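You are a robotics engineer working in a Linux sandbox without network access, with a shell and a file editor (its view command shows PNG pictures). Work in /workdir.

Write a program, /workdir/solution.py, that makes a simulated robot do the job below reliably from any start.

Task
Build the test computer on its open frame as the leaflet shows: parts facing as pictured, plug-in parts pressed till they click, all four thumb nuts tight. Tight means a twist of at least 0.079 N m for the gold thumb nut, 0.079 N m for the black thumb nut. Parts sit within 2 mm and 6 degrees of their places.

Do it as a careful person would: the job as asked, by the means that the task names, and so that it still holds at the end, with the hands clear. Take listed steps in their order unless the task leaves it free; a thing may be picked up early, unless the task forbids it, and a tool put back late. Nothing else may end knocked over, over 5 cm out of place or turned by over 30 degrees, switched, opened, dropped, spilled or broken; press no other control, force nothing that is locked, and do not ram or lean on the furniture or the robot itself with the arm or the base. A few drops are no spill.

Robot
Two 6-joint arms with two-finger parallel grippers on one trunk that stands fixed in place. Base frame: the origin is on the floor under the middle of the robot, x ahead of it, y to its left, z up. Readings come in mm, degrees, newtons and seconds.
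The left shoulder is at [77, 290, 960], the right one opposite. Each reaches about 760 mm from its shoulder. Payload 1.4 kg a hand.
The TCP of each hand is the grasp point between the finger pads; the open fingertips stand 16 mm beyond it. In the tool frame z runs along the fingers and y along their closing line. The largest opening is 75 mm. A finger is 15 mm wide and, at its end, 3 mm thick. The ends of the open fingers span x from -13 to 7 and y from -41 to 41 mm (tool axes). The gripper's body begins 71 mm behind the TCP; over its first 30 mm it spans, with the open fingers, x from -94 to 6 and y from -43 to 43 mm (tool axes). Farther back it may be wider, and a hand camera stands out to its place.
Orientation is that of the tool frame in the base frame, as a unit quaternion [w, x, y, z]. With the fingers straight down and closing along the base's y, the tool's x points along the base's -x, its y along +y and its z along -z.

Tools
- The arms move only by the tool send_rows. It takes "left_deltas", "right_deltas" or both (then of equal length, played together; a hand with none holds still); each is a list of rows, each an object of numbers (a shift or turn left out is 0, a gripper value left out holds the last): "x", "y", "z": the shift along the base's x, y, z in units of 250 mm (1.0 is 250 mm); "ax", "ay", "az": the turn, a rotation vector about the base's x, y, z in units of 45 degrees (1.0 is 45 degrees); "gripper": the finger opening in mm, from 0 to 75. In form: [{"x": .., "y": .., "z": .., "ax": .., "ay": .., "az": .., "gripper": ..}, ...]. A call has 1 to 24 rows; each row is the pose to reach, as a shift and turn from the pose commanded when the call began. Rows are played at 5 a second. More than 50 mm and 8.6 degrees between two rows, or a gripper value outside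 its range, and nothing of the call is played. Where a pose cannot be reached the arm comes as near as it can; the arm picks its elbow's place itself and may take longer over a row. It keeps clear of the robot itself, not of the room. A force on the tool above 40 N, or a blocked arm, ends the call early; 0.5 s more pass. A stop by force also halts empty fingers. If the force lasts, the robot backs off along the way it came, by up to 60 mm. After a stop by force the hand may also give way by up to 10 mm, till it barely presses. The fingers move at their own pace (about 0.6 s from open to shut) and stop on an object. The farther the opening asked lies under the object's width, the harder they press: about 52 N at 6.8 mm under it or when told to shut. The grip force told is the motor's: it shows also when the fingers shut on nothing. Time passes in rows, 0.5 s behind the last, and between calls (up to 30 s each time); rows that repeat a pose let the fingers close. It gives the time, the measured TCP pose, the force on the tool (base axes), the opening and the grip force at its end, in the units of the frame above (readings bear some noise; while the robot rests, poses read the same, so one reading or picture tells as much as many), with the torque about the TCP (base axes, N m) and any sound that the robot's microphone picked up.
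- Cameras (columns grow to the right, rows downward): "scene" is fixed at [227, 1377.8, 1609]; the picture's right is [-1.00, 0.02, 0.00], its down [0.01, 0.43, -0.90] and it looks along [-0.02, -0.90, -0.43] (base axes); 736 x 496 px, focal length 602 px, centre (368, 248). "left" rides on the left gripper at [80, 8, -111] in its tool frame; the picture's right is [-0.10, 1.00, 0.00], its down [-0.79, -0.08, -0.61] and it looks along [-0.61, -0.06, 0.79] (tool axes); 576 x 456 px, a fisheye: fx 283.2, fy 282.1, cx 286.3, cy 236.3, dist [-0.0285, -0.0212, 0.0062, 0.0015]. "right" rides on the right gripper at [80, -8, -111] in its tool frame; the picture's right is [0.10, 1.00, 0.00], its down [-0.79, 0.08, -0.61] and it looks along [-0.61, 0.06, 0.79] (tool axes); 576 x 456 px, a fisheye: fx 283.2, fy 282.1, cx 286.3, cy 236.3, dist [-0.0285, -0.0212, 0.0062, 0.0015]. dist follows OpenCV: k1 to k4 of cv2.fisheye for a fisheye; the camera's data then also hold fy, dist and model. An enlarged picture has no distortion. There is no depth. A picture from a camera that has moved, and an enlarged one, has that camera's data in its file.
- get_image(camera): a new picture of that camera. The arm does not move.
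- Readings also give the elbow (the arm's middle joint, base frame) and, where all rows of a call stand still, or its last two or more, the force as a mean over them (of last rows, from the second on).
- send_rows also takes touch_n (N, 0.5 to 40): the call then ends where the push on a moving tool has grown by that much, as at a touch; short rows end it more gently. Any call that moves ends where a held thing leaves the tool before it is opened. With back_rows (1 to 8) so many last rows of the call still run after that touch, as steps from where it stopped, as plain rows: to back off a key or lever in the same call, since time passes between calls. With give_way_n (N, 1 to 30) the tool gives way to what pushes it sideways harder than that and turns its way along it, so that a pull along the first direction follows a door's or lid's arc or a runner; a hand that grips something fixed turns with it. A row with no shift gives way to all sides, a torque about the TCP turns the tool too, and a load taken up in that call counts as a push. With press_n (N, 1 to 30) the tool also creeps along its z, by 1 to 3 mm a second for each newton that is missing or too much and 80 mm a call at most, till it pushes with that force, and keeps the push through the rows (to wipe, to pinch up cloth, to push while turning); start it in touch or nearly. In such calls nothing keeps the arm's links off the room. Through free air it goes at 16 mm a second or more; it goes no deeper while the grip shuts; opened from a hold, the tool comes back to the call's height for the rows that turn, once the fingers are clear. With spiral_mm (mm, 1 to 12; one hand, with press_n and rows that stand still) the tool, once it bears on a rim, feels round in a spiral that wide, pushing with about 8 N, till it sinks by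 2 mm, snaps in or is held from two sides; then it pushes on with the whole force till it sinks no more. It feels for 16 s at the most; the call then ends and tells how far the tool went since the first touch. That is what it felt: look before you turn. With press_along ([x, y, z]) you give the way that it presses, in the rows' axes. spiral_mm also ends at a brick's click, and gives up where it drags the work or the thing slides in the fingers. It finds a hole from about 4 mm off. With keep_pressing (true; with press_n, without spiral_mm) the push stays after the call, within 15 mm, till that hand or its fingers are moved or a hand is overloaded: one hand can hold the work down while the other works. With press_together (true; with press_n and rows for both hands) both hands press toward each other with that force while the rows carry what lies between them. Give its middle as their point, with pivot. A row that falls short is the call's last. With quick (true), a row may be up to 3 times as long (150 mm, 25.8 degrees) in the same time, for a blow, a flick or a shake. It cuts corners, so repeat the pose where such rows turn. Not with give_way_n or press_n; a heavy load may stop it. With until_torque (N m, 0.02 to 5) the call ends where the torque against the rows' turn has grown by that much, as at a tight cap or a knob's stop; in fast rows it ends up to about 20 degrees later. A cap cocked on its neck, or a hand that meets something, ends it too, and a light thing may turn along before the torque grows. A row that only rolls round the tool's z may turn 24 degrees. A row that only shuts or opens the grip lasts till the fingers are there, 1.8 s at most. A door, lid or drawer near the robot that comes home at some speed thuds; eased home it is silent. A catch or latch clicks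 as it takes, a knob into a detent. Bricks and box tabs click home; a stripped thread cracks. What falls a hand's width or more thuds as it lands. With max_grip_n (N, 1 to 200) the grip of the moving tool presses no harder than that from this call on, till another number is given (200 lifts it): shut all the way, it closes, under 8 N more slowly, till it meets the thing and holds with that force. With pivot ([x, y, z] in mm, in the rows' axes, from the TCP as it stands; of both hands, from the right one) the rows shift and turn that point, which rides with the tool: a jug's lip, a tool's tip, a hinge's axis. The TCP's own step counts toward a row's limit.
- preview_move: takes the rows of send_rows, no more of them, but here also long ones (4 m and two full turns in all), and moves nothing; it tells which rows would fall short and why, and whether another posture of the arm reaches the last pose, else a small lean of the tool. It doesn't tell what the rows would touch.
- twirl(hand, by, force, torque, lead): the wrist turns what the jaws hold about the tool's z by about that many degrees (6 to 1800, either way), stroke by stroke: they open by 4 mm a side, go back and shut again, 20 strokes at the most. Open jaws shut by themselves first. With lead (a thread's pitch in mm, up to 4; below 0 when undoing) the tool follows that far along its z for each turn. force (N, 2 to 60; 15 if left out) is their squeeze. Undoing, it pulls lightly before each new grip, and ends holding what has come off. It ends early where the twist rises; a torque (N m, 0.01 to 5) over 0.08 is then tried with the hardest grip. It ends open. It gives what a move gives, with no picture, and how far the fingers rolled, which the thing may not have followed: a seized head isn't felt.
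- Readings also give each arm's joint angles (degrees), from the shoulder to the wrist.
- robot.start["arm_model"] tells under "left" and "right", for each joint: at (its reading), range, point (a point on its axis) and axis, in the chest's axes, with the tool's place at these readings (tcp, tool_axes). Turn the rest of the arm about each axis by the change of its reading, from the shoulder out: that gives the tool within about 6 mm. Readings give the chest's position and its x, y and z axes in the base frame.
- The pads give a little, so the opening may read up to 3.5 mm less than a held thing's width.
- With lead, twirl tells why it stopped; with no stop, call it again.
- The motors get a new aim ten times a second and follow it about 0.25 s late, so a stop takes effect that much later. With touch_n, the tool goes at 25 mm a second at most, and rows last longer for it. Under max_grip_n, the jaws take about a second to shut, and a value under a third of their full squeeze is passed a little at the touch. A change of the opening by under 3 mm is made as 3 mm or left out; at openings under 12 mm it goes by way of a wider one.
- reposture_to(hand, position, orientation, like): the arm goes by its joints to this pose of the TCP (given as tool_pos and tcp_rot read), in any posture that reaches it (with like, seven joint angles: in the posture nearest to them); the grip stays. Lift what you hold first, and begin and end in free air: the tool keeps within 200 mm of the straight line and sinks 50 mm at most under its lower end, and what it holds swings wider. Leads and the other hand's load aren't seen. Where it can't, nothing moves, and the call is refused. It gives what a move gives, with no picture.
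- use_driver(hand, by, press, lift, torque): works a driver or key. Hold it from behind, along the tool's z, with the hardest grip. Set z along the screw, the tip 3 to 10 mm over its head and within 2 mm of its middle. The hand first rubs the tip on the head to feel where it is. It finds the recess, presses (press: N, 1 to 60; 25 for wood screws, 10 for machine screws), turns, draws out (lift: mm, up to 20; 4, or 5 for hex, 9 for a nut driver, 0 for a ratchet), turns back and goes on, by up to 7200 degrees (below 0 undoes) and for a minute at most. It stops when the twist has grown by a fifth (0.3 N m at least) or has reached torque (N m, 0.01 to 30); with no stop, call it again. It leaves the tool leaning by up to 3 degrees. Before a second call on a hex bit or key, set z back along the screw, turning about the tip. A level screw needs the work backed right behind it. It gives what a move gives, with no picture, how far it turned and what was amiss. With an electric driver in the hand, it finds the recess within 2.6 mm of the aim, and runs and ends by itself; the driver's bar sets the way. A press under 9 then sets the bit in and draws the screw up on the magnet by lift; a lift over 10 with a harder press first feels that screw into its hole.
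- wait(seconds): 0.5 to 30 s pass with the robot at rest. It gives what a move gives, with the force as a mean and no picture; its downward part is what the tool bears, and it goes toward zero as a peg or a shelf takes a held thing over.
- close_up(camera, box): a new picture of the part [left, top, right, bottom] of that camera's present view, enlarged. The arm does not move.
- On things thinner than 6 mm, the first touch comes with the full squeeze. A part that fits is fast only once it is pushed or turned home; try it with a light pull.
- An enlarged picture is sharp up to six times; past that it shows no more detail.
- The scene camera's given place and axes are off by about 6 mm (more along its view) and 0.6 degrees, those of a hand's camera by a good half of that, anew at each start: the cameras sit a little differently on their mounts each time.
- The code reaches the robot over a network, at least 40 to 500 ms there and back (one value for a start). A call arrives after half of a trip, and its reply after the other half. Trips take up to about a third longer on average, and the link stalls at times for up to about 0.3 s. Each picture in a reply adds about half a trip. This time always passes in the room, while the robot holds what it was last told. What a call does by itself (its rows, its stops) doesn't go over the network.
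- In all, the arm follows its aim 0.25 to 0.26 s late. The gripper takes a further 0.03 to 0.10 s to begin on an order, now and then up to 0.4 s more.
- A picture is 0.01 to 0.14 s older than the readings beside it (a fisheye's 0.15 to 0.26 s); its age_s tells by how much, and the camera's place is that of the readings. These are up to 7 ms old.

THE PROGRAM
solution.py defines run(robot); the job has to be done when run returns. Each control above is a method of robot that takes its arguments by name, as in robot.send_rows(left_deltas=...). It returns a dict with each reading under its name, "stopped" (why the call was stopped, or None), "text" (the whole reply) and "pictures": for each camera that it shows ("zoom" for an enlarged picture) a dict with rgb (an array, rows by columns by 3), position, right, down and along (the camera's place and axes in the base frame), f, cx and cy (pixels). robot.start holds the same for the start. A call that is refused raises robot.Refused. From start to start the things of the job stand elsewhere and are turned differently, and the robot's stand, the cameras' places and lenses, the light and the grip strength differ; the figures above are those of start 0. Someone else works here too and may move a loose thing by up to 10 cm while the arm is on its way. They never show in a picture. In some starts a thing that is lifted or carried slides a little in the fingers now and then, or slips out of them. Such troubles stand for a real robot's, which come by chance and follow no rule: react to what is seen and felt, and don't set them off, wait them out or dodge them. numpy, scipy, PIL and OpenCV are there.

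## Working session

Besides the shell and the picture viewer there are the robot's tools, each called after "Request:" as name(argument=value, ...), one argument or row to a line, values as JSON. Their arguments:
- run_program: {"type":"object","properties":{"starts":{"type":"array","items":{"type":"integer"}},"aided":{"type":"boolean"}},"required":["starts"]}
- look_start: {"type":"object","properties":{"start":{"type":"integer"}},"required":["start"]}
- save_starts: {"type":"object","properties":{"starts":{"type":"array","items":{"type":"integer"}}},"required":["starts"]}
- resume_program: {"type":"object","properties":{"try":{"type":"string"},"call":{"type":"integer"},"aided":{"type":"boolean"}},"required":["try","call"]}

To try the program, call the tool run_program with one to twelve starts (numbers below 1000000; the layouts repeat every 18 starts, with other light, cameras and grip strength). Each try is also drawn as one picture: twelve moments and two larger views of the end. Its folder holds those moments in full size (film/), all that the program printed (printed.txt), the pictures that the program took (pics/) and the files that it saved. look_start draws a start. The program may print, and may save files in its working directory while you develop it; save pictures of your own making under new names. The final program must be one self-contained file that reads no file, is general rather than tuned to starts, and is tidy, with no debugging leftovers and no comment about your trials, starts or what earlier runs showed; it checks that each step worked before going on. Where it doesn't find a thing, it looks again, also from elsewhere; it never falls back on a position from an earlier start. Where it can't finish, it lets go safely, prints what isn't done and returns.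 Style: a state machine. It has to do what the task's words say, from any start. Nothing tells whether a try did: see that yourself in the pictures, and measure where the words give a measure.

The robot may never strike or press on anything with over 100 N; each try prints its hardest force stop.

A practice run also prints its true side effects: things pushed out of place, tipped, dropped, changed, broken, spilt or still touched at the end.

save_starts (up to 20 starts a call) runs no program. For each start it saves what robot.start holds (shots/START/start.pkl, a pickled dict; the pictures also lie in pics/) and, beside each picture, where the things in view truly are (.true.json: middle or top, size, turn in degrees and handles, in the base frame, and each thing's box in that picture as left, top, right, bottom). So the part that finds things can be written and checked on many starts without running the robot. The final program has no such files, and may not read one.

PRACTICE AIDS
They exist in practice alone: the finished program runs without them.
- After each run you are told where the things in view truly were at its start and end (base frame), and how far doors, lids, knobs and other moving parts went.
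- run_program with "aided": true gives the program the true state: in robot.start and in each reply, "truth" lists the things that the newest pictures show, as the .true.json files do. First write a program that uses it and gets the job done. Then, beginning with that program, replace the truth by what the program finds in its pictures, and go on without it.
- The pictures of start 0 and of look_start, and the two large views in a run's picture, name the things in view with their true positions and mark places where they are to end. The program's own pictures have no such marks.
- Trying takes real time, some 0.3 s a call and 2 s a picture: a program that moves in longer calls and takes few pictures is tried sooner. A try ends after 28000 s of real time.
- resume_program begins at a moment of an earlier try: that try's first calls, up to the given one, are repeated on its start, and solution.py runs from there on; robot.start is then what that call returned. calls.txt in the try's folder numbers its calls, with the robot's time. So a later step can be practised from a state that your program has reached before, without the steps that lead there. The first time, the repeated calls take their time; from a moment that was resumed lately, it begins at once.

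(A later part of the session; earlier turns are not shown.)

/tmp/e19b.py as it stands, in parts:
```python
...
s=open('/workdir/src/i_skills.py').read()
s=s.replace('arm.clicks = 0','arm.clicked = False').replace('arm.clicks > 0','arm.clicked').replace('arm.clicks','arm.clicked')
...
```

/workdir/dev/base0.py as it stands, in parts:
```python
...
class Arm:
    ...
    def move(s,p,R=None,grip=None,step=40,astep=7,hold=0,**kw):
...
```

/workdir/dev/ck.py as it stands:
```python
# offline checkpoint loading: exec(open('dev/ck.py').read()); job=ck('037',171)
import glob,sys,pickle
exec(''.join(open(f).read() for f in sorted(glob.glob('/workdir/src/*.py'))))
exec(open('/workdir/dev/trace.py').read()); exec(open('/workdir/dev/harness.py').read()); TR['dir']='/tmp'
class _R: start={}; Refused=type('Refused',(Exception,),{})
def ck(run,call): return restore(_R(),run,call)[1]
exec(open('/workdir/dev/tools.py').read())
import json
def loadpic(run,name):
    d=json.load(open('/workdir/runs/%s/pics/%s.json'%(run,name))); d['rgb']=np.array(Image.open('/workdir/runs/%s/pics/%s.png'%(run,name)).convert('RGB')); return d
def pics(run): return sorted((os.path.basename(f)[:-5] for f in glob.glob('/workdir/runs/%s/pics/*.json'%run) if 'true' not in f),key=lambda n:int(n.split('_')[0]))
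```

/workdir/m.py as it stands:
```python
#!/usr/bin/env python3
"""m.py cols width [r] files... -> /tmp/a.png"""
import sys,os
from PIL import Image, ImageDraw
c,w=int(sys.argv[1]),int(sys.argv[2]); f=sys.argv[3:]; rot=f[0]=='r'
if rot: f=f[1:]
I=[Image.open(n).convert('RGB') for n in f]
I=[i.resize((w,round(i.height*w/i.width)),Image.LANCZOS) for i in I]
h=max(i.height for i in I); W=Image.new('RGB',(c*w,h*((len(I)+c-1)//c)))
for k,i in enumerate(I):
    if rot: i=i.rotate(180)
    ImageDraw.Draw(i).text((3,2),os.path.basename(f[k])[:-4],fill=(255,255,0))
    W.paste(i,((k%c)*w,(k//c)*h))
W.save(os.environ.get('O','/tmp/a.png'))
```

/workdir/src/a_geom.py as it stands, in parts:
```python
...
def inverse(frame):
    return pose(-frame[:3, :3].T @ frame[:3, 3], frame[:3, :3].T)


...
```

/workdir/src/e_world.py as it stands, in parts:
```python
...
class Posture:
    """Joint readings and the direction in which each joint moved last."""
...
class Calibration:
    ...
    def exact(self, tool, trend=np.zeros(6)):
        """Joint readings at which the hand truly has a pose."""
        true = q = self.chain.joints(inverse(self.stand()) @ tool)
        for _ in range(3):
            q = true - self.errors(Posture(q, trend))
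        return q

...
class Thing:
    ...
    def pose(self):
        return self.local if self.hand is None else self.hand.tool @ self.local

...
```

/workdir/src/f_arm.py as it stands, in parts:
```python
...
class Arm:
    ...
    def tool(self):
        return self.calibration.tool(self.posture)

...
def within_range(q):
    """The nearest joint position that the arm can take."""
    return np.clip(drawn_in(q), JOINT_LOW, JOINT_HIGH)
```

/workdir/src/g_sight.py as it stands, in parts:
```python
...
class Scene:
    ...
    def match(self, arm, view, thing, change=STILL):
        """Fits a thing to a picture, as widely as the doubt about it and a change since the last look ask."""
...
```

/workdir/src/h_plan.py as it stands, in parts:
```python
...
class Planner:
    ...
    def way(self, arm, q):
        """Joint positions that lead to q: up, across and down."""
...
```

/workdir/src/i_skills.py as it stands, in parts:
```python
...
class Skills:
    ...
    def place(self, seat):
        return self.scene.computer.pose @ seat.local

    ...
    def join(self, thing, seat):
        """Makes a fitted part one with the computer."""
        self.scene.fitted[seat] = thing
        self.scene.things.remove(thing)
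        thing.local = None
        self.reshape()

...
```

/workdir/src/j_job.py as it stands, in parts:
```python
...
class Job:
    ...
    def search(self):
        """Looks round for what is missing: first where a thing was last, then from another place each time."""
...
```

View /tmp/a.png

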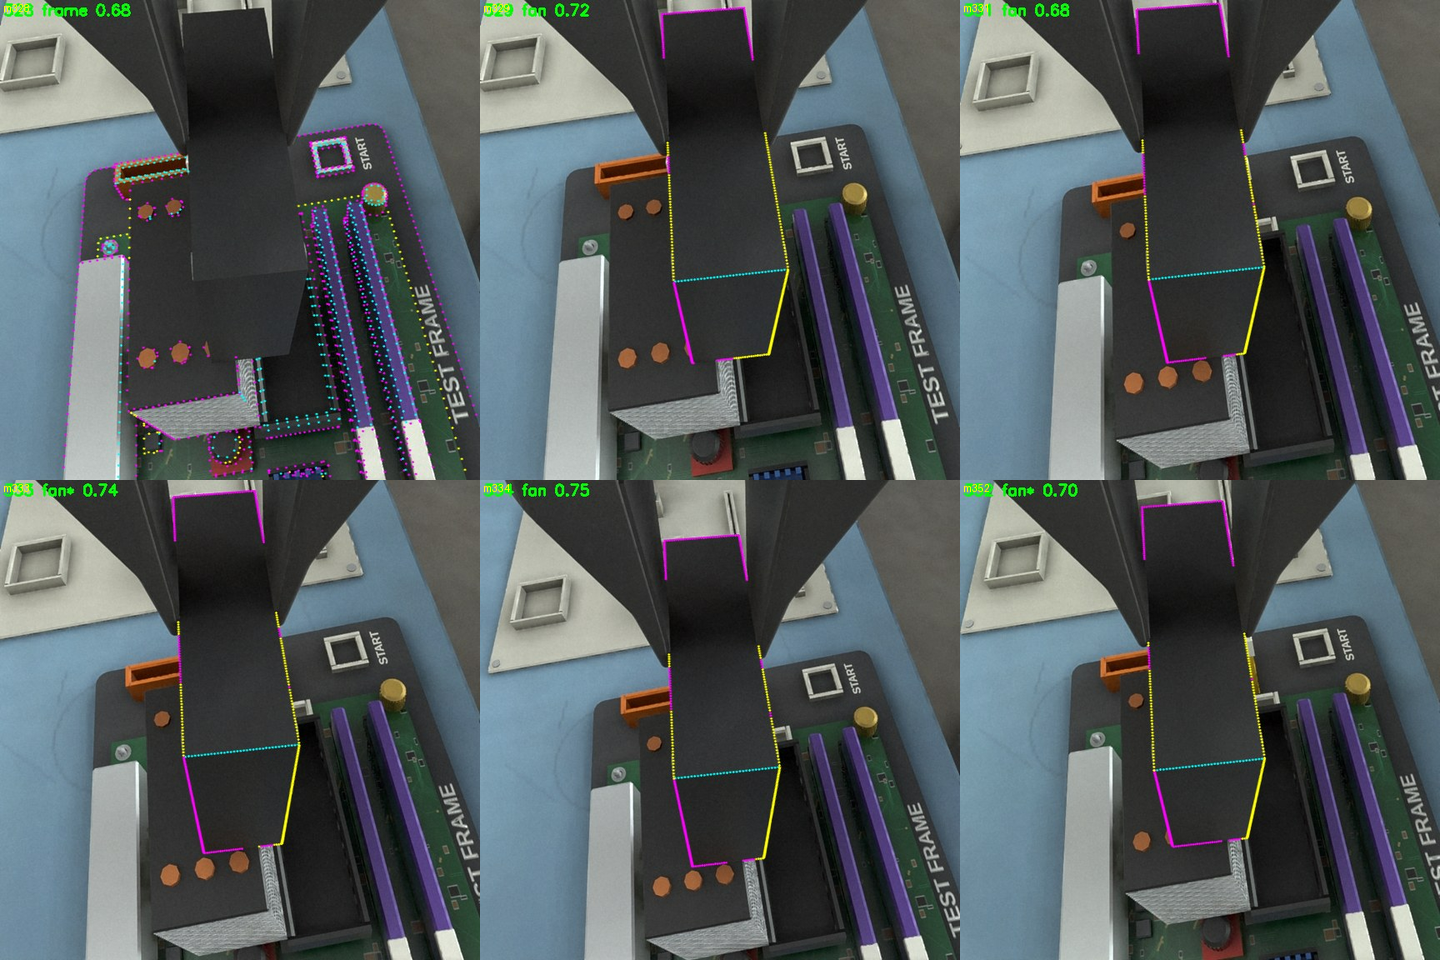

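```bash
cd /workdir; sed -n 500,545p src/h_plan.py; cat > /tmp/t1.py <<'E'
exec(open('/workdir/dev/ck.py').read())
np.set_printoptions(precision=1,suppress=True,linewidth=150)
for call in (1160,1174):
    job=ck('067_start129',call)
    sk=job.skills; arm=job.move.arm; th=arm.load; seat=job.goal
    seat.local=inverse(job.scene.computer.pose)@job.move.place
    print('seat',sk.place(seat), 'frame',job.scene.computer.pose)
    over=sk.place(seat)@pose((-seat.lee,0,seat.rim+16))@inverse(th.local)
    q=within_range(arm.calibration.exact(over))
    path=job.planner.way(arm,q)
    for p in path: print(p,(arm.calibration.tool(Posture(p,np.zeros(6)))@th.local)[:3,3])
    print('leads',arm.leads)
E
python3 /tmp/t1.py
```

```text
        def distance(frame):
            return self.remoteness(frame, berth)

        pulls = []
        for stud, length, angle in itertools.product(STUDS, (15, 25, 35, 50, 65), range(0, 360, 15)):
            shift = length * rz(angle)[:, 0]
            frames = towed(computer, apply(computer.pose, (*stud, 0)), shift)
            if (distance(frames[-1]) < distance(computer.pose) - 6 and relief.heights(placed(frames[1:], rim)).max() < BENCH_TOP + 1
                    and relief.heights(placed(frames, feet)).min() > BENCH_TOP - 1):
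                own = np.linalg.norm(grasps.frames[:, :2, 3] - stud, axis=1) < 40
                ends = np.array([shifted(tool, shift) for tool in computer.pose @ grasps.frames])
                costs = standing[0] + grasps.costs + [np.where(own, self.reach_costs(arm, ends, relief), np.inf) for arm in self.arms]
                side, k = np.unravel_index(costs.argmin(), costs.shape)
                cost = distance(frames[-1]) + costs.min()
                pulls.append(Move("draw", self.arms[side], grasps.frames[k], grasps.widths[k], frames[-1], 22.0, cost, shift))
        return min((move for move in pulls if np.isfinite(move.cost)), key=lambda move: move.cost, default=None)

    # ---- ways through the air

    def lifted(self, arm, q, height, aside):
        """Joint positions on the way up to a height, as far as the joints allow, and out from beside the other hand."""
        tool = arm.calibration.tool(Posture(q, np.zeros(6)))
        near = gap(tool, self.arms[arm is self.arms[0]].tool)[0] < 220
        shift = np.array([0.0, near * aside * arm.chain.mirror, max(height - tool[2, 3], 0.0)])
        return [q] if norm(shift) < 2 else [q, *arm.line(tool, shifted(tool, shift))]

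    def passes(self, arm, first, last, relief):
        """Whether the hand and its load get from one posture to another with room to spare."""
        count = math.ceil(np.abs(last - first).max() / 1.5) + 1
        path = np.linspace(first, last, count + 1)
        tools = np.array([arm.calibration.tool(Posture(q, np.zeros(6))) for q in path])
        points = GLOVE.at(tools, np.full(len(tools), arm.opening))
        if arm.load is not None:
            points = np.concatenate([points, placed(tools @ arm.load.local, arm.load.kind.skin)], axis=1)
        if not (relief.clear(points, np.full(points.shape[1], 5)) & relief.under(arm.chain.motors(tools, path))).all():
            return False
        other = self.arms[arm is self.arms[0]]
        obstacles = [(hand_shape(75.0), other.tool)] + ([(other.load.shape, other.load.pose)] if other.load else [])
        for shape, frame in obstacles:
            local = apply(inverse(frame), points[:, ::2].reshape(-1, 3))
            local = local[np.linalg.norm(local - shape.middle, axis=1) < shape.radius + 12]
            if len(local) and shape.distance(local).min() < 6.0:
                return False
        return True

    def way(self, arm, q):
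seat [[  1.   -0.    0.  465.6]
 [  0.    1.   -0.  163.4]
 [ -0.    0.    1.  838. ]
 [  0.    0.    0.    1. ]] frame [[  1.   -0.    0.  483.1]
 [  0.    1.   -0.  156.2]
 [ -0.    0.    1.  740. ]
 [  0.    0.    0.    1. ]]
[19.1 39.6 57.2 62.4 62.5 59.8] [467.1  30.1 948.6]
[19.1 39.8 55.6 63.7 62.5 59.8] [467.1  30.1 953.8]
[19.1 40.  54.  65.  62.5 59.8] [467.1  30.1 958.9]
[19.1 40.3 52.3 66.5 62.5 59.8] [467.1  30.1 964.1]
[ 26.7  40.6  42.4  87.   91.2 -66. ] [457.2 164.1 956.2]
[ 26.6  41.6  42.2  87.   91.1 -66.1] [457.8 163.9 949.2]
[ 26.5  42.7  42.   87.   91.  -66.1] [458.3 163.7 942.2]
[ 26.4  43.8  41.8  87.   90.8 -66.2] [458.9 163.5 935.3]
[ 26.4  45.   41.5  87.   90.7 -66.3] [459.4 163.3 928.3]
[ 26.3  46.1  41.2  87.   90.6 -66.3] [459.9 163.1 921.3]
[ 26.3  45.3  44.3  84.7  90.6 -66.3] [459.9 163.1 914.2]
[ 26.3  44.7  47.   82.6  90.6 -66.3] [459.9 163.1 907.2]
[ 26.3  44.2  49.5  80.6  90.6 -66.3] [459.9 163.1 900.2]
[ 26.3  43.8  51.8  78.7  90.6 -66.3] [459.9 163.1 893.1]
[ 26.3  43.5  54.   76.9  90.6 -66.4] [459.9 163.1 886.1]
[ 26.3  43.3  55.9  75.1  90.6 -66.4] [459.9 163.1 879.1]
[ 26.3  43.2  57.8  73.4  90.6 -66.4] [459.9 163.1 872. ]
leads [[-0.1 -0.9 -0.6 -0.3 -0.4 -0.3]
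 [ 0.3  0.5  0.1  0.9  0.5  0.4]]
seat [[  1.   -0.    0.  467.5]
 [  0.    1.   -0.  166.8]
 [ -0.    0.    1.  837.7]
 [  0.    0.    0.    1. ]] frame [[  1.   -0.    0.  485. ]
 [  0.    1.   -0.  159.4]
 [ -0.    0.    1.  739.8]
 [  0.    0.    0.    1. ]]
[ 25.7  44.8  57.2  72.8  90.1 -66.9] [465.2 164.6 865.9]
[ 25.7  44.9  55.4  74.5  90.1 -66.8] [465.2 164.6 872.8]
[ 25.7  45.1  53.4  76.2  90.1 -66.8] [465.2 164.6 879.8]
[ 25.7  45.3  51.4  78.   90.1 -66.8] [465.2 164.6 886.7]
[ 25.7  45.7  49.1  79.9  90.1 -66.8] [465.2 164.6 893.7]
[ 25.7  46.2  46.7  81.8  90.1 -66.8] [465.2 164.6 900.6]
[ 25.7  46.8  43.9  83.9  90.1 -66.8] [465.2 164.6 907.6]
[ 25.7  47.6  40.9  86.2  90.1 -66.8] [465.2 164.6 914.5]
[ 25.7  47.2  40.   87.   90.2 -66.8] [464.9 164.7 921.4]
[ 25.8  46.1  40.3  87.   90.3 -66.7] [464.4 164.9 928.2]
[ 25.9  45.   40.6  87.   90.4 -66.7] [463.9 165.  934.9]
[ 25.9  43.9  40.8  87.   90.5 -66.6] [463.3 165.2 941.7]
[ 26.   42.9  41.   87.   90.6 -66.6] [462.8 165.4 948.4]
[ 26.1  41.8  41.2  87.   90.7 -66.5] [462.2 165.6 955.2]
[ 24.7  41.   42.   87.   88.  -67.3] [459.8 167.3 956.1]
[ 24.6  42.1  41.9  87.   87.9 -67.4] [460.3 167.1 949.1]
[ 24.6  43.2  41.6  87.   87.8 -67.4] [460.9 166.9 942.1]
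[ 24.5  44.3  41.4  87.   87.7 -67.5] [461.4 166.7 935.1]
[ 24.5  44.8  42.1  86.3  87.7 -67.5] [461.8 166.6 928. ]
[ 24.5  44.   45.3  84.   87.7 -67.5] [461.8 166.6 921. ]
[ 24.5  43.3  48.1  81.9  87.7 -67.5] [461.8 166.6 914. ]
[ 24.5  42.8  50.6  79.9  87.7 -67.5] [461.8 166.6 906.9]
[ 24.5  42.4  53.   78.   87.7 -67.5] [461.8 166.6 899.9]
[ 24.4  42.1  55.2  76.1  87.7 -67.5] [461.8 166.6 892.9]
[ 24.4  41.8  57.2  74.3  87.7 -67.5] [461.8 166.6 885.8]
[ 24.4  41.7  59.1  72.6  87.7 -67.5] [461.8 166.6 878.8]
[ 24.4  41.6  60.8  71.   87.7 -67.5] [461.8 166.6 871.8]
leads [[-0.1 -0.9 -0.6 -0.3 -0.4 -0.3]
 [ 0.3  0.5  0.1  0.9  0.5  0.4]]
```

```bash
cd /workdir; grep -n -E "checkpoint.*(accept|press)|heard" runs/067_start129/printed.txt | cut -c1-150; n=$(grep -n "deliver power" runs/067_start129/printed.txt | head -1 | cut -d: -f1); sed -n "$n,+50p" runs/067_start129/printed.txt | cut -c1-170
```

```text
228:== checkpoint 244 accept mainboard t=488 real=797
266:== checkpoint 294 accept gold nut t=642 real=1020
317:== checkpoint 365 accept gold nut t=851 real=1323
352:== checkpoint 396 accept processor t=923 real=1428
393:== checkpoint 431 accept contact frame t=1003 real=1553
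415:   #455 send_rows ['heard: snap'] None []
416:bear 27.0 [ 5.89 -0.38] [-8.72 -8.07] [ 0.9  0.  26. ] heard: snap
421:== checkpoint 460 accept heat sink t=1067 real=1653
457:== checkpoint 511 accept black nut t=1215 real=1899
491:== checkpoint 561 accept black nut t=1364 real=2175
545:== checkpoint 614 press power module t=1487 real=2424
556:== checkpoint 630 press power module t=1517 real=2497
570:== checkpoint 648 press power module t=1549 real=2569
586:== checkpoint 669 press power module t=1587 real=2638
602:== checkpoint 690 press power module t=1626 real=2712
615:== checkpoint 710 accept power module t=1665 real=2777
678:== checkpoint 779 press memory t=1824 real=3015
684:   #793 send_rows ['heard: snap'] None []
685:press 31.0 -3.35 [-3.39  0.14 -6.74] [-0.1   0.88  0.05] [ 2.9 -0.3 27.5] heard: snap
690:== checkpoint 797 accept memory t=1866 real=3072
823:== checkpoint 1010 press memory t=2340 real=3533
829:   #1024 send_rows ['heard: snap'] None []
830:press 31.0 -1.85 [-1.86 -1.4  -6.26] [-0.01  0.94  0.09] [ 1.7  1.1 25.8] heard: snap
835:== checkpoint 1028 accept memory t=2382 real=3586
878:== checkpoint 1076 press cooler t=2504 real=3778
882:   #1087 send_rows ['heard: snap'] None []
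883:press 21.0 -4.25 [-4.31  0.59 -4.92] [-0.26  1.03  0.15] [ 1.6 -1.8 19.9] heard: snap
888:== checkpoint 1091 accept cooler t=2541 real=3831
1232:   #1576 send_rows ['heard: snap'] None []
1233:bear 23.0 [4.4  2.63] [-6.21 -5.89] [ 2.5 -0.7 20.5] heard: snap
1238:== checkpoint 1581 accept button t=3769 real=5441
1280:== checkpoint 1616 press drive t=3870 real=5601
1284:   #1626 send_rows ['heard: snap'] None []
1285:press 17.52 -3.75 [-1.34 -3.79 -5.53] [-0.87  0.72 -0.38] [ 1.1 -1.  16.1] heard: snap
1290:== checkpoint 1630 accept drive t=3906 real=5645
1351:== checkpoint 1709 press card t=4113 real=5912
1359:   #1724 send_rows ['heard: snap'] stopped in row 3 (left hand): the arm was blocked (hand on something outside); the commanded pose is now the m
1364:== checkpoint 1729 accept card t=4157 real=5973
1366:Not done: 1 of the plug-in parts sit in their sockets but were not heard to click home
== checkpoint 572 deliver power module t=1394 real=2201
witness [  0.77  38.36  73.21  61.93  65.8  -93.34]
154 meas frame         ok  q0.67 s0.68 c0.66 n342 su2.4 tw[ 3.1 -0.9  0.9 -0.1 -0.1  0.1] @[486.4 156.1 740.7]
155 meas power module  ok  q0.51 s0.56 c0.46 n284 su1.4 tw[-0.7 -0.3  0.2 -0.4 -1.5 -0.5] @[475.7  98.5 783.7]
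156 meas frame         ok  q0.63 s0.64 c0.62 n378 su1.1 tw[ 0.2  0.  -0.5  0.1 -0.1  0.1] @[483.8 157.  739.4]
157 meas power module  ok  q0.57 s0.53 c0.62 n622 su2.1 tw[ 2.9 -1.  -0.5 -0.2  0.8  0.4] @[478.6  97.4 783. ]
158 meas frame         ok  q0.64 s0.65 c0.62 n311 su1.2 tw[ 0.  -0.4 -0.4 -0.1  0.1  0. ] @[483.5 156.4 739.5]
159 meas power module  ok  q0.48 s0.50 c0.47 n286 su1.1 tw[ 0.2 -0.  -0.3 -0.1  0.3 -0.3] @[479.6 100.6 771.8]
160 meas frame         ok  q0.62 s0.64 c0.60 n354 su0.5 tw[ 0.1 -0.  -0.1  0.  -0.   0. ] @[483.6 156.8 739.8]
161 meas power module  ok  q0.56 s0.52 c0.60 n503 su0.9 tw[-0.1 -0.6 -0.1 -0.  -0.   0.3] @[479.3  99.9 771.9]
hover [-2.04  0.04] 9.08 9.44 [-0.06  0.23 -1.27  0.86  0.15  0.03]
hover [-0.27 -0.41] 10.46 10.5 [ 0.03  0.05 -0.6   0.53  0.05 -0.04]
lower [ 0.27 -0.4 ] [8.87 8.93] [-1.4 -1.3  2.3] 
bear 4.0 [-0.36 -0.08] [7.93 8.01] [0.1 0.8 3.2] 
stir [-0.73  0.38] [7.57 7.82] [0.9 1.4 2.1] 
lower [ 0.51 -0.39] [7.17 7.56] [-0.3 -0.5  4.8] 
bear 6.0 [-0.09 -0.57] [6.35 6.67] [1.4 1.4 5.8] 
bear 12.0 [-2.56 -1.  ] [2.33 2.63] [1.6 0.7 9.4] 
bear 16.03 [-3.07 -2.02] [0.01 0.48] [-0.4 -0.4 13.6] 
witness None
162 meas frame         ok  q0.63 s0.66 c0.61 n292 su2.5 tw[ 1.5 -1.4 -0.5 -0.1  0.  -0.1] @[485.  155.4 739.4]
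163 meas power module  ok  q0.51 s0.52 c0.49 n282 su1.2 tw[ 0.1 -0.  -0.3 -0.   0.2 -0.3] @[481.5 100.2 768.3]
164 meas frame         ok  q0.63 s0.65 c0.61 n362 su1.1 tw[ 0.1  0.2 -0.2  0.  -0.   0. ] @[483.7 156.9 739.7]
165 meas power module  ok  q0.54 s0.51 c0.59 n475 su0.9 tw[-0.2 -0.5 -0.1 -0.1 -0.2  0.4] @[481.2  99.7 768.2]
in touch [ 0.05 -0.8 ] [5.43 5.81]
== checkpoint 593 check power module t=1446 real=2329
166 meas frame         ok  q0.64 s0.63 c0.65 n361 su1.3 tw[ 0.6  0.8  1.5  0.1 -0.1  0. ] @[484.3 157.7 741.4]
167 meas power module  ok  q0.52 s0.49 c0.56 n454 su1.7 tw[-0.  -1.4  2.7  3.7  0.3 -0.7] @[481.4 100.5 768.7]
168 meas frame         ok  q0.62 s0.63 c0.62 n362 su0.3 tw[ 0.  0.  0. -0. -0.  0.] @[483.7 156.8 739.9]
169 meas power module  ok  q0.55 s0.47 c0.64 n700 su1.7 tw[-0.5 -1.   0.1  0.  -0.4  0.1] @[481.2  99.6 768.6]
inspect [-0.34 -0.42] 5.75 6.4
== checkpoint 596 refit power module t=1447 real=2336
170 meas power module  ok  q0.45 s0.38 c0.52 n494 su1.2 tw[ 0.1  0.7 -0.8 -0.4  0.2 -0.7] @[481.3 101.1 768.2]
171 meas power module  ok  q0.40 s0.35 c0.45 n434 su0.5 tw[-0.1  0.1 -0.1  0.1  0.1  0.2] @[481.2 100.8 768.9]
close_on miss [0.17 1.2  0.36]
gripped 8.3 8.1
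lower [-0.25 -0.43] [6.01 6.33] [ 0.5 -0.5  2.9] 
bear 6.0 [-1.12 -0.52] [4.93 4.99] [-0.6 -0.3  4.2] 
bear 12.0 [-3.38  0.49] [1.9  2.55] [0.6 0.5 9.1] 
bear 18.0 [-4.33 -0.46] [-0.78  0.27] [ 2.4 -1.5 15. ] 
bear 21.66 [-5.1  -1.27] [-2.73 -1.36] [ 1.2 -1.5 19.2] 
== checkpoint 612 check power module t=1485 real=2420
172 meas frame         ok  q0.62 s0.65 c0.60 n394 su1.4 tw[-0.2 -0.   1.   0.1 -0.  -0.1] @[483.5 156.9 740.9]
173 meas power module  ok  q0.62 s0.59 c0.65 n524 su2.0 tw[-0.5 -2.1  2.7  6.4 -1.2 -0.3] @[481.3 100.8 768.7]
inspect [0.03 0.24] 4.48 6.57
== checkpoint 614 press power module t=1487 real=2424
174 meas frame         ok  q0.67 s0.66 c0.67 n370 su1.6 tw[ 2.  -1.4  0.4 -0.2 -0.3  0. ] @[485.7 155.4 740.3]
175 meas power module  ok  q0.58 s0.56 c0.60 n413 su1.3 tw[-0.3  0.3 -0.3  0.1 -0.7 -0.1] @[481.5 101.  768.2]
press 14.0 -5.12 [-2.45 -5.2   1.34] [-0.71  0.16 -0.29] [ 0.5 -0.3 11.2] 
press 21.0 -4.81 [-3.04 -4.9  -1.1 ] [-0.81 -0.09 -0.32] [ 0.5 -2.1 18.6] 
press 26.03 -4.25 [-4.87 -4.39 -3.95] [-0.92  0.14 -0.44] [ 1.4 -1.6 23.2] 
```

```bash
cd /workdir; sed -n 549,620p runs/067_start129/printed.txt | cut -c1-170; ./m.py 3 480 runs/067_start129/m161.jpg runs/067_start129/m165.jpg runs/067_start129/m173.jpg runs/067_start129/m181.jpg runs/067_start129/m189.jpg runs/067_start129/m195.jpg
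```

```text
press 21.0 -4.81 [-3.04 -4.9  -1.1 ] [-0.81 -0.09 -0.32] [ 0.5 -2.1 18.6] 
press 26.03 -4.25 [-4.87 -4.39 -3.95] [-0.92  0.14 -0.44] [ 1.4 -1.6 23.2] 
   #625 send_rows [] stopped in row 2 (left hand): the force on the tool passed its limit at 43 N (the readings are from after the stop); the commanded pose is now the me
== checkpoint 628 check power module t=1515 real=2493
176 meas frame         ok  q0.61 s0.67 c0.55 n347 su0.7 tw[-0.2 -0.3 -0.3 -0.   0.1  0. ] @[483.5 156.5 739.6]
177 meas power module  ok  q0.51 s0.47 c0.55 n367 su3.3 tw[-1.7 -3.1  1.8 10.4 -4.3 -0.3] @[481.3 100.9 768. ]
inspect [-0.17  0.55] 2.7 8.09
== checkpoint 630 press power module t=1517 real=2497
178 meas frame         ok  q0.65 s0.66 c0.64 n380 su1.8 tw[ 2.3 -0.5  0.8 -0.  -0.3 -0.1] @[486.2 156.2 740.7]
179 meas power module  ok  q0.59 s0.56 c0.62 n534 su1.9 tw[ 0.1 -0.6  1.   1.1 -0.  -0.2] @[481.7 100.4 769.4]
press 14.0 -4.06 [-3.26 -4.17  2.26] [-0.76 -0.08  0.15] [-0.6 -0.9 11.1] 
press 21.0 -5.28 [-3.02 -5.38  0.13] [-0.98  0.03  0.13] [ 2.6 -1.4 19. ] 
press 27.0 -4.85 [-4.24 -4.98 -3.39] [-0.74  0.47  0.13] [ 0.5 -1.3 22.7] 
press 27.13 -4.99 [-3.97 -5.11 -3.94] [-0.86  0.34  0.12] [ 0.3 -1.  24.4] 
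   #642 send_rows [] stopped in row 2 (left hand): the force on the tool passed its limit at 43 N (the readings are from after the stop); the commanded pose is now the me
== checkpoint 645 check power module t=1548 real=2561
180 meas frame         ok  q0.56 s0.62 c0.51 n402 su1.8 tw[ 0.8  1.   0.3  0.1 -0.1  0.1] @[484.7 157.7 740.2]
181 meas power module  BAD q0.30 s0.30 c0.30 n470 su2.0 tw[ 0.6 -0.7  0.4  1.   1.4 -1.2] @[482.  100.1 766.3]
182 meas frame         ok  q0.63 s0.66 c0.60 n416 su1.0 tw[-0.   0.   0.1  0.   0.1  0. ] @[484.  156.7 740. ]
183 meas power module  ok  q0.32 s0.35 c0.29 n339 su1.5 tw[-1.2 -0.1 -1.3  1.3 -2.6  0.2] @[481.6 100.8 764.7]
inspect [-0.29  0.34] 0.25 2.75
== checkpoint 648 press power module t=1549 real=2569
184 meas frame         ok  q0.56 s0.63 c0.49 n381 su1.4 tw[-0.1 -0.5 -0.1 -0.   0.  -0.1] @[484.  156.1 739.9]
185 meas power module  BAD q0.26 s0.23 c0.29 n458 su0.8 tw[-0.4  0.1  0.5  0.  -0.2  0.2] @[481.5 100.8 764.9]
186 meas frame         ok  q0.63 s0.68 c0.58 n414 su1.0 tw[ 0.1 -0.1 -0.1  0.   0.1 -0. ] @[484.2 156.4 739.8]
187 meas power module* ok  q0.31 s0.31 c0.30 n373 su0.6 tw[ 0.1 -0.8 -0.9 -1.   0.9 -2.1] @[481.7  99.5 763.5]
press 14.0 1.26 [ -8.28   1.13 -38.65] [ 0.63  2.63 -0.24] [ 3.5 -1.7  9.8] 
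press 21.0 0.91 [ -8.59   0.78 -42.05] [ 0.39  2.51 -0.25] [ 2.4 -1.2 19.8] 
press 27.0 0.22 [ -9.95   0.06 -44.75] [ 0.52  2.84 -0.34] [ 0.6 -0.6 26. ] 
press 28.24 1.02 [-10.48   0.85 -45.88] [ 0.52  2.95 -0.32] [ 1.7 -2.  27. ] 
   #663 send_rows [] stopped in row 3 (left hand): the force on the tool passed its limit at 51 N (the readings are from after the stop); the commanded pose is now the me
== checkpoint 666 check power module t=1586 real=2627
188 meas frame         ok  q0.55 s0.60 c0.51 n346 su3.0 tw[-0.4 -2.1  0.3 -0.2  0.1 -0.2] @[483.7 154.3 740.2]
189 meas power module  BAD q0.31 s0.32 c0.29 n462 su1.6 tw[-1.4  0.1 -1.9  0.1 -2.8  0.2] @[481.6 100.1 764. ]
190 meas frame         ok  q0.62 s0.65 c0.60 n361 su0.8 tw[-0.  -0.   0.2  0.1 -0.   0. ] @[484.1 156.2 740.2]
191 meas power module  ok  q0.33 s0.38 c0.29 n386 su1.6 tw[-1.5  0.1 -1.6  0.2 -3.2  0.2] @[481.6 100.1 764.4]
inspect [-0.27  0.29] -0.25 2.54
== checkpoint 669 press power module t=1587 real=2638
192 meas frame         ok  q0.55 s0.62 c0.49 n375 su1.1 tw[ 0.4  0.   0.3  0.1 -0.1 -0.1] @[484.6 156.1 740.2]
193 meas power module  BAD q0.28 s0.28 c0.29 n426 su0.5 tw[-0.2  0.1  0.4 -0.1 -0.1  0. ] @[481.7 100.2 764.4]
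194 meas frame         ok  q0.63 s0.66 c0.60 n402 su0.7 tw[-0.   0.1  0.2  0.   0.  -0. ] @[484.1 156.1 740.1]
195 meas power module  ok  q0.31 s0.34 c0.28 n393 su0.5 tw[-0.3  0.   0.7  0.1 -0.3 -0. ] @[481.7 100.1 764.8]
press 14.0 2.38 [-11.24   2.19 -38.81] [0.56 2.9  0.03] [ 2.4 -1.   9.4] 
press 21.0 1.64 [-11.42   1.46 -42.09] [0.57 3.   0.07] [ 2.6 -0.9 18.9] 
press 27.0 2.05 [-13.1    1.83 -45.51] [0.8  3.44 0.06] [ 2.7 -0.9 24.5] 
press 28.16 2.59 [-13.19   2.37 -45.95] [0.68 3.33 0.07] [ 2.5 -0.9 27. ] 
   #684 send_rows [] stopped in row 2 (left hand): the force on the tool passed its limit at 50 N (the readings are from after the stop); the commanded pose is now the me
== checkpoint 687 check power module t=1625 real=2704
196 meas frame         ok  q0.57 s0.61 c0.52 n343 su1.3 tw[-0.2  1.   0.4  0.1  0.   0.1] @[484.  157.1 740.3]
197 meas power module  BAD q0.29 s0.30 c0.28 n445 su1.7 tw[-1.4  0.3 -2.2 -0.2 -3.8  0.1] @[481.9 100.1 763.7]
198 meas frame         ok  q0.62 s0.66 c0.58 n367 su0.5 tw[-0.   0.1  0.  -0.  -0.   0. ] @[484.2 156.2 739.9]
199 meas power module  ok  q0.32 s0.39 c0.27 n350 su1.8 tw[-1.2  0.3 -3.3 -0.2 -2.9  0.3] @[481.9 100.2 762.7]
inspect [-0.2   0.28] -1.56 0.99
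== checkpoint 690 press power module t=1626 real=2712
swinging [ 0.03  0.22 -0.43  0.34  0.15  0.11]
200 meas frame         ok  q0.57 s0.62 c0.52 n403 su1.5 tw[ 0.4 -0.4 -0.5 -0.  -0.  -0.1] @[484.6 155.7 739.4]
201 meas power module  ok  q0.31 s0.30 c0.32 n427 su0.9 tw[ 0.1 -0.1  0.1  0.3 -0.1  0.1] @[482.1 100.2 762.8]
press 14.0 2.01 [-10.02   1.87 -37.94] [ 0.7   3.19 -0.28] [ 3.  -1.   7.9] 
press 21.0 1.27 [-10.34   1.13 -41.48] [ 0.71  3.18 -0.27] [ 2.3 -1.3 17.9] 
press 27.0 2.19 [-12.32   2.01 -44.68] [ 0.58  3.29 -0.26] [ 3.1 -1.5 23.7] 
press 28.09 1.87 [-12.44   1.68 -45.47] [ 0.47  3.29 -0.33] [ 2.  -0.7 25.5] 
   #705 send_rows [] stopped in row 2 (left hand): the force on the tool passed its limit at 53 N (the readings are from after the stop); the commanded pose is now the me
== checkpoint 708 check power module t=1663 real=2773
202 meas frame         ok  q0.58 s0.61 c0.54 n356 su1.5 tw[ 0.3  1.   0.5  0.1 -0.1  0.1] @[484.5 157.2 740.4]
203 meas power module  ok  q0.32 s0.33 c0.31 n426 su1.3 tw[-0.6  0.3 -2.4 -0.2 -1.2  0.3] @[482.  100.3 763.5]
inspect [-0.15  0.31] 0.04 1.15
== checkpoint 710 accept power module t=1665 real=2777
choose memory pick left 8.04 20.4 [-0.07 -0.5  -0.86] [ 422.87 -101.26  744.01]
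== checkpoint 710 pick memory t=1665 real=2778
204 meas memory        ok  q0.70 s0.61 c0.81 n343 su1.4 tw[ 0.7  1.4 -1.3  0.4 -0.3  0.2] @[423.7 -99.7 742.7]
205 meas memory        ok  q0.71 s0.70 c0.72 n301 su0.6 tw[ 0.2  0.1  0.3  0.  -0.2 -0. ] @[ 423.4 -100.9  744.2]
close_on miss [-3.13  2.03 -3.33]
```

View /tmp/a.png

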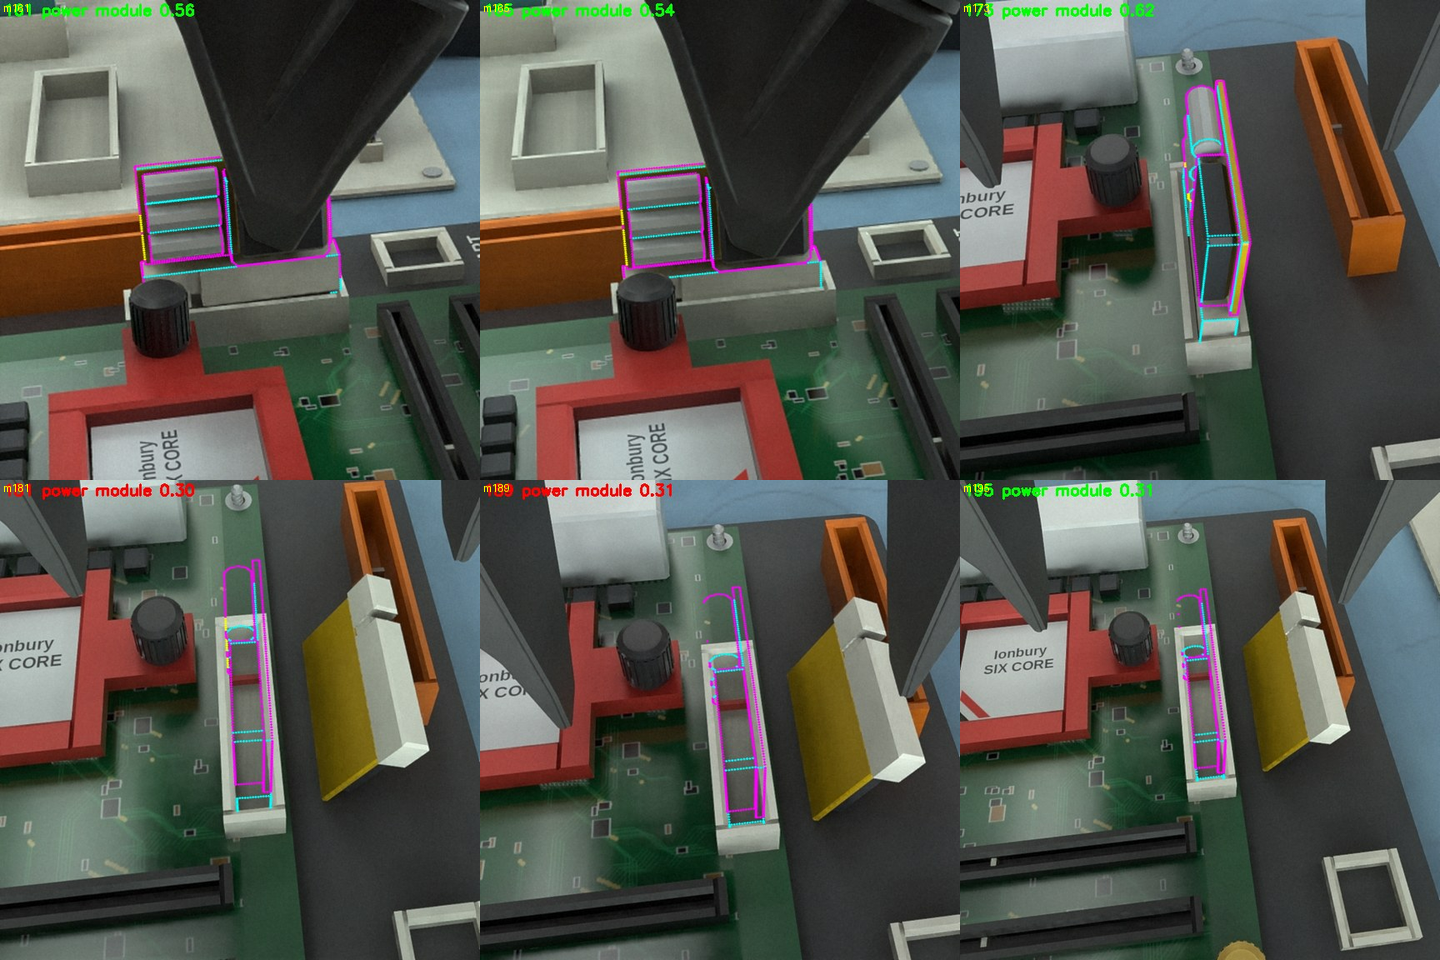

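```bash
cd /workdir; python3 - <<'E'
import glob,re
for f in sorted(glob.glob('runs/06[4-7]_*/printed.txt')):
    on=False;out=[]
    for l in open(f):
        if l.startswith('== checkpoint'):
            p=l.split(); on='power' in l and p[3] in('deliver','press','refit','check')
            if on and p[3]!='check': out.append('|'+p[3][:3])
            last=None
        if not on: continue
        if l.startswith('bear') and (float(l.split()[1])>13 or 'snap' in l): out.append('b%d%s'%(float(l.split()[1]),'*'*('snap' in l)))
        if l.startswith('press'): p=l.split(); out.append('p%d(%.1f)%s'%(float(p[1]),float(p[2]),'*'*('snap' in l)))
        if l.startswith('   #') and 'stopped' in l: out.append('STOP'+'*'*('snap' in l))
        if l.startswith('inspect'): out.append('i[%s]'%' '.join(l.split()[-2:]))
    print(f[5:17],' '.join(out)[:260])
E
grep -n "def prod" -A32 src/h_plan.py; grep -n "power" src/d_parts.py src/d_models.py | cut -c1-260
```

```text
064_start31/ |del b18 b23* i[1.3 1.54]
064_start36/ |del b18 b20 i[5.5 7.39] |ref b18 b23* i[0.32 0.73]
064_start37/ |del b18 b19 i[4.62 7.56] |ref b18 b23* i[0.35 0.65]
064_start38/ |del b18 b23* i[0.98 1.13]
065_start39/ |del b16 i[6.29 6.94] |ref b18 b23* i[0.1 0.41]
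065_start40/ |del b18 b23 b23* i[1.38 1.58]
065_start41/ |del b15 i[5.74 5.86] |ref b18 b23* i[0.49 0.87]
065_start42/ |del b18 b23* i[1.18 1.33]
065_start43/ |del b14 b14 b14 i[5.23 6.18] |ref b18 b23* i[-0.03 0.36]
065_start44/ |del b18 b23 b24* i[0.96 1.24]
065_start46/ |del b18 b19 i[4.67 7.09] |ref b18 b23* i[0.22 0.48]
065_start47/ |del b18 b23* i[1.09 1.27]
065_start50/ |del b15 i[6.3 6.44] |ref b18 b23* i[0.25 0.69]
065_start56/ |del b18 STOP* i[0.84 1.96]
065_start81/ |del b18 b23 b27* i[0.82 1.03]
065_start87/ |del b18 b23* i[1.08 1.4]
066_start108 
066_start109 |del b18 b19 i[5.43 6.84] |ref b18 b23* i[-0.14 0.26]
066_start110 |del b18 b23* i[1.01 1.07]
066_start111 |del b16 i[6.14 6.44] |ref b18 b23 b27* i[0.16 0.56]
066_start114 |del b18 b23* i[0.93 1.17]
066_start115 |del b18 STOP* i[0.45 0.8]
066_start116 |del b18 b23* i[1.15 1.82]
066_start117 |del b18 b23 b23* i[0.79 0.93]
066_start120 |del b18 STOP* i[1.03 1.3]
066_start121 |del b18 STOP* i[1.01 1.3]
066_start124 |del b18 b23* i[0.95 1.2]
066_start125 |del b18 b23* i[1.13 1.33]
067_start126 |del b18 b20 i[5.75 6.88] |ref b18 b23* i[0.13 0.33]
067_start128 |del b18 b23* i[1.0 1.09]
067_start129 |del b16 i[5.75 6.4] |ref b18 b21 i[4.48 6.57] |pre p14(-5.1) p21(-4.8) p26(-4.2) STOP i[2.7 8.09] |pre p14(-4.1) p21(-5.3) p27(-4.8) p27(-5.0) STOP i[0.25 2.75] |pre p14(1.3) p21(0.9) p27(0.2) p28(1.0) STOP i[-0.25 2.54] |pre p14(2.4) p21(1.6) p27(2.0) p28(2.
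067_start130 |del b18 b23 b23* i[1.06 1.26]
067_start131 |del b17 i[5.4 6.13] |ref b18 b23* i[0.36 0.7]
067_start134 |del b18 b23* i[1.27 1.44]
067_start135 |del b18 b23 b27* i[0.89 1.05]
067_start136 |del b18 b20 i[5.11 7.07] |ref b18 b23* i[0.02 0.26]
067_start137 
067_start140 |del b16 i[5.58 6.8] |ref b18 b23* i[0.32 0.54]
067_start141 |del b18 b23* i[1.0 1.34]
067_start142 |del b14 i[5.56 7.39] |ref b18 b23 b27* i[0.27 0.84]
416:    def prod(self, thing, place, attempt):
417-        """For pressing on top of a part that stands in a place: the arm, its pose on the part, the opening and the point of touch."""
418-        size, crown = np.ptp(thing.shape.corners, axis=0)[:2], thing.kind.crown
419-        along, across = np.eye(3)[np.argsort(-size)]
420-        touches, points = [], []
421-        tilts = [np.eye(3), *(turn(axis * angle) for axis in (along, across) for angle in range(-40, 41, 5) if angle)]
422-        for tilt, closing in itertools.product(tilts, (along, -along, across, -across)):
423-            axes = tilt @ np.c_[np.cross(closing, -UP), closing, -UP]
424-            touching = SHUT_TIPS[SHUT_TIPS @ axes[2] < (SHUT_TIPS @ axes[2]).min() + 0.1]
425-            spread = size.max() > 40 and abs(axes[:, 1] @ along) > 0.999
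426-            narrowing = (size.min() < 20 < size.max() / 2) * (12.5 - np.ptp(touching @ axes.T @ across))
427-            points.append(crown - 0.45 * narrowing * np.sign(crown @ across) * across)
428-            touches.append((pose(points[-1] - axes @ touching.mean(0), axes), 0.35 * size.max() * spread,
429-                            narrowing * (0.2 + 0.1 * norm(crown[:2]))))
430-        touches, met = Grasps(*zip(*touches)), shifted(place, apply(thing.pose - place, crown))
431-        costs = self.standing_costs(touches, raised(met, 5.0)[None], self.scene.relief(), 3.0)[0][0] + touches.costs
432-        if not np.isfinite(costs).any():
433-            raise Trouble(f"the top of the {thing.name} is out of reach")
434-        for side, index in np.argwhere(np.isfinite(costs)):
435-            arm, frame = self.arms[side], touches.frames[index]
436-            strength = arm.strength(arm.calibration.exact(place @ frame), apply(inverse(frame), points[index]))
437-            costs[side, index] += max((36.0 + 4 * attempt) / strength - 1.0, 0.0) * 9.0 * (1 + attempt)
438-        side, index = np.unravel_index(costs.argmin(), costs.shape)
439-        return self.arms[side], touches.frames[index], touches.widths[index], points[index]
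440-
441-    def vantage(self, arm, thing, point, axis):
442-        """The way to a pose from which an idle hand's camera sees a point of a thing about along an axis, or None."""
443-        holder, mount, lens, relief = self.arms[arm is self.arms[0]], arm.calibration.mount, arm.lens, self.scene.relief()
444-        hands = [hand_axes(yaw, pitch) for yaw in range(-150, 151, 15) for pitch in (-5, 10, 25)]
445-        tools = np.array([pose(point - axes @ apply(mount, (0, 0, far)), axes) for axes in hands for far in (240, 290, 340)])
446-        eyes, points = tools @ mount, GLOVE.at(tools, np.full(len(tools), 75.0))
447-        costs = self.reach_costs(arm, tools, relief) + np.linalg.norm(eyes[:, :3, 3] - point, axis=1) / 100
448-        costs -= 8 * np.abs(eyes[:, :3, 2] @ axis)
src/d_parts.py:105:        "power module": Kind(power_model(), ((175, 148, 50), GREY), 0.3, [Pinch((-8, 0.2, 24), ALONG_Y, 8.1, 30, 25),
src/d_models.py:132:def power_model():
src/d_models.py:192:           "power": (-93.2, -87.2, 57.3, 15, 13.2), "drive": (32, -33, 77, 14.3, 24.4),
```

```bash
cd /workdir; python3 - <<'E'
import glob,re,collections
import numpy as np
Q=collections.defaultdict(list)
for f in sorted(glob.glob('runs/06[4-7]_*/printed.txt')):
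    name=None;qs=[]
    for l in list(open(f))+['== checkpoint 0 end x t=0']:
        if l.startswith('== checkpoint'):
            if name and qs: Q[name].append((max(qs),f[5:17],call))
            m=re.match(r'== checkpoint (\d+) (\w+) (.*?) t=',l); qs=[]
            name=m.group(3) if m and m.group(2) in('check','press') else None; call=m and m.group(1)
        elif name and ' meas ' in l and l[9:].startswith(name):
            qs.append(float(re.search(r' q([\d.]+)',l).group(1)))
for n,v in Q.items():
    v.sort(); print(n,len(v),'median %.2f'%np.median([x[0] for x in v]),' '.join('%.2f:%s@%s'%(x[0],x[1][2:3]+'_'+x[1][9:].strip('/'),x[2]) for x in v[:12]))
E
```

```text
mainboard 47 median 0.67 0.64:4_37@222 0.64:5_40@118 0.64:6_114@123 0.64:6_115@236 0.65:5_46@232 0.65:7_129@242 0.65:7_140@251 0.66:4_36@170 0.66:4_38@364 0.66:5_44@197 0.66:5_47@163 0.66:5_87@212
gold nut 76 median 0.69 0.60:6_124@303 0.61:6_116@308 0.62:5_44@464 0.62:5_81@250 0.62:6_110@345 0.62:7_135@276 0.62:7_142@457 0.63:6_117@271 0.63:6_124@394 0.63:7_134@294 0.64:5_56@407 0.65:4_37@322
processor 42 median 0.77 0.62:7_128@347 0.63:6_110@368 0.66:4_38@493 0.69:6_110@409 0.70:5_42@298 0.72:5_40@285 0.74:6_116@335 0.75:4_37@342 0.75:5_47@294 0.75:5_56@438 0.75:5_87@336 0.75:7_135@353
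contact frame 41 median 0.72 0.64:5_56@460 0.67:5_44@526 0.67:6_110@429 0.67:7_128@374 0.69:4_36@312 0.69:5_50@384 0.69:6_125@374 0.71:4_37@363 0.71:5_40@323 0.71:5_46@397 0.71:7_129@428 0.71:7_130@456
heat sink 69 median 0.64 0.56:6_117@618 0.57:4_31@377 0.57:5_56@492 0.57:7_135@418 0.57:7_142@596 0.58:4_31@365 0.58:6_117@631 0.58:6_124@493 0.58:7_131@385 0.58:7_135@405 0.59:5_44@599 0.59:5_81@396
black nut 71 median 0.44 0.32:5_40@460 0.34:5_40@406 0.35:5_39@499 0.35:5_43@424 0.35:5_43@473 0.35:5_81@545 0.36:4_36@475 0.36:5_42@461 0.36:5_42@515 0.36:5_46@477 0.36:5_46@528 0.36:5_81@481
power module 63 median 0.56 0.31:7_129@648 0.31:7_129@669 0.31:7_129@690 0.32:7_129@645 0.32:7_129@687 0.32:7_129@708 0.33:7_129@666 0.50:7_131@577 0.51:5_43@556 0.51:5_46@604 0.51:7_129@628 0.51:7_140@678
memory 166 median 0.67 0.52:5_81@710 0.52:6_117@942 0.52:6_117@957 0.56:7_135@692 0.58:7_140@716 0.59:5_81@725 0.59:7_135@707 0.59:7_140@731 0.60:7_126@629 0.61:4_37@585 0.61:5_87@572 0.61:5_87@615
cooler 97 median 0.64 0.54:5_87@658 0.58:7_135@756 0.59:6_117@1056 0.59:6_124@931 0.60:6_115@739 0.60:6_120@677 0.60:7_129@1089 0.60:7_136@740 0.60:7_136@742 0.60:7_136@754 0.61:6_109@852 0.61:6_117@1043
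fan 94 median 0.68 0.55:4_38@1041 0.58:4_38@1056 0.61:6_120@830 0.61:7_128@900 0.62:4_37@720 0.62:5_56@997 0.62:6_115@810 0.62:7_126@808 0.62:7_131@820 0.62:7_135@935 0.63:4_36@756 0.63:4_37@731
button 61 median 0.73 0.59:6_124@1035 0.61:6_109@920 0.63:5_44@1351 0.64:7_142@1072 0.66:7_141@1271 0.68:5_40@785 0.68:7_141@1269 0.68:7_141@1289 0.69:7_134@874 0.69:7_141@1319 0.70:5_42@830 0.70:7_134@890
drive 46 median 0.71 0.57:4_36@842 0.57:6_109@945 0.59:5_87@1050 0.60:6_111@981 0.60:6_115@929 0.61:7_126@920 0.62:5_47@888 0.62:7_140@978 0.63:4_37@805 0.63:6_114@812 0.64:4_38@1159 0.65:4_31@908
card 122 median 0.53 0.42:7_140@1044 0.44:6_117@1381 0.45:4_36@909 0.45:5_81@1157 0.46:5_56@1179 0.46:5_81@1172 0.46:6_117@1396 0.46:7_135@1170 0.46:7_136@972 0.47:5_56@1161 0.47:6_110@1078 0.47:7_129@1706
```

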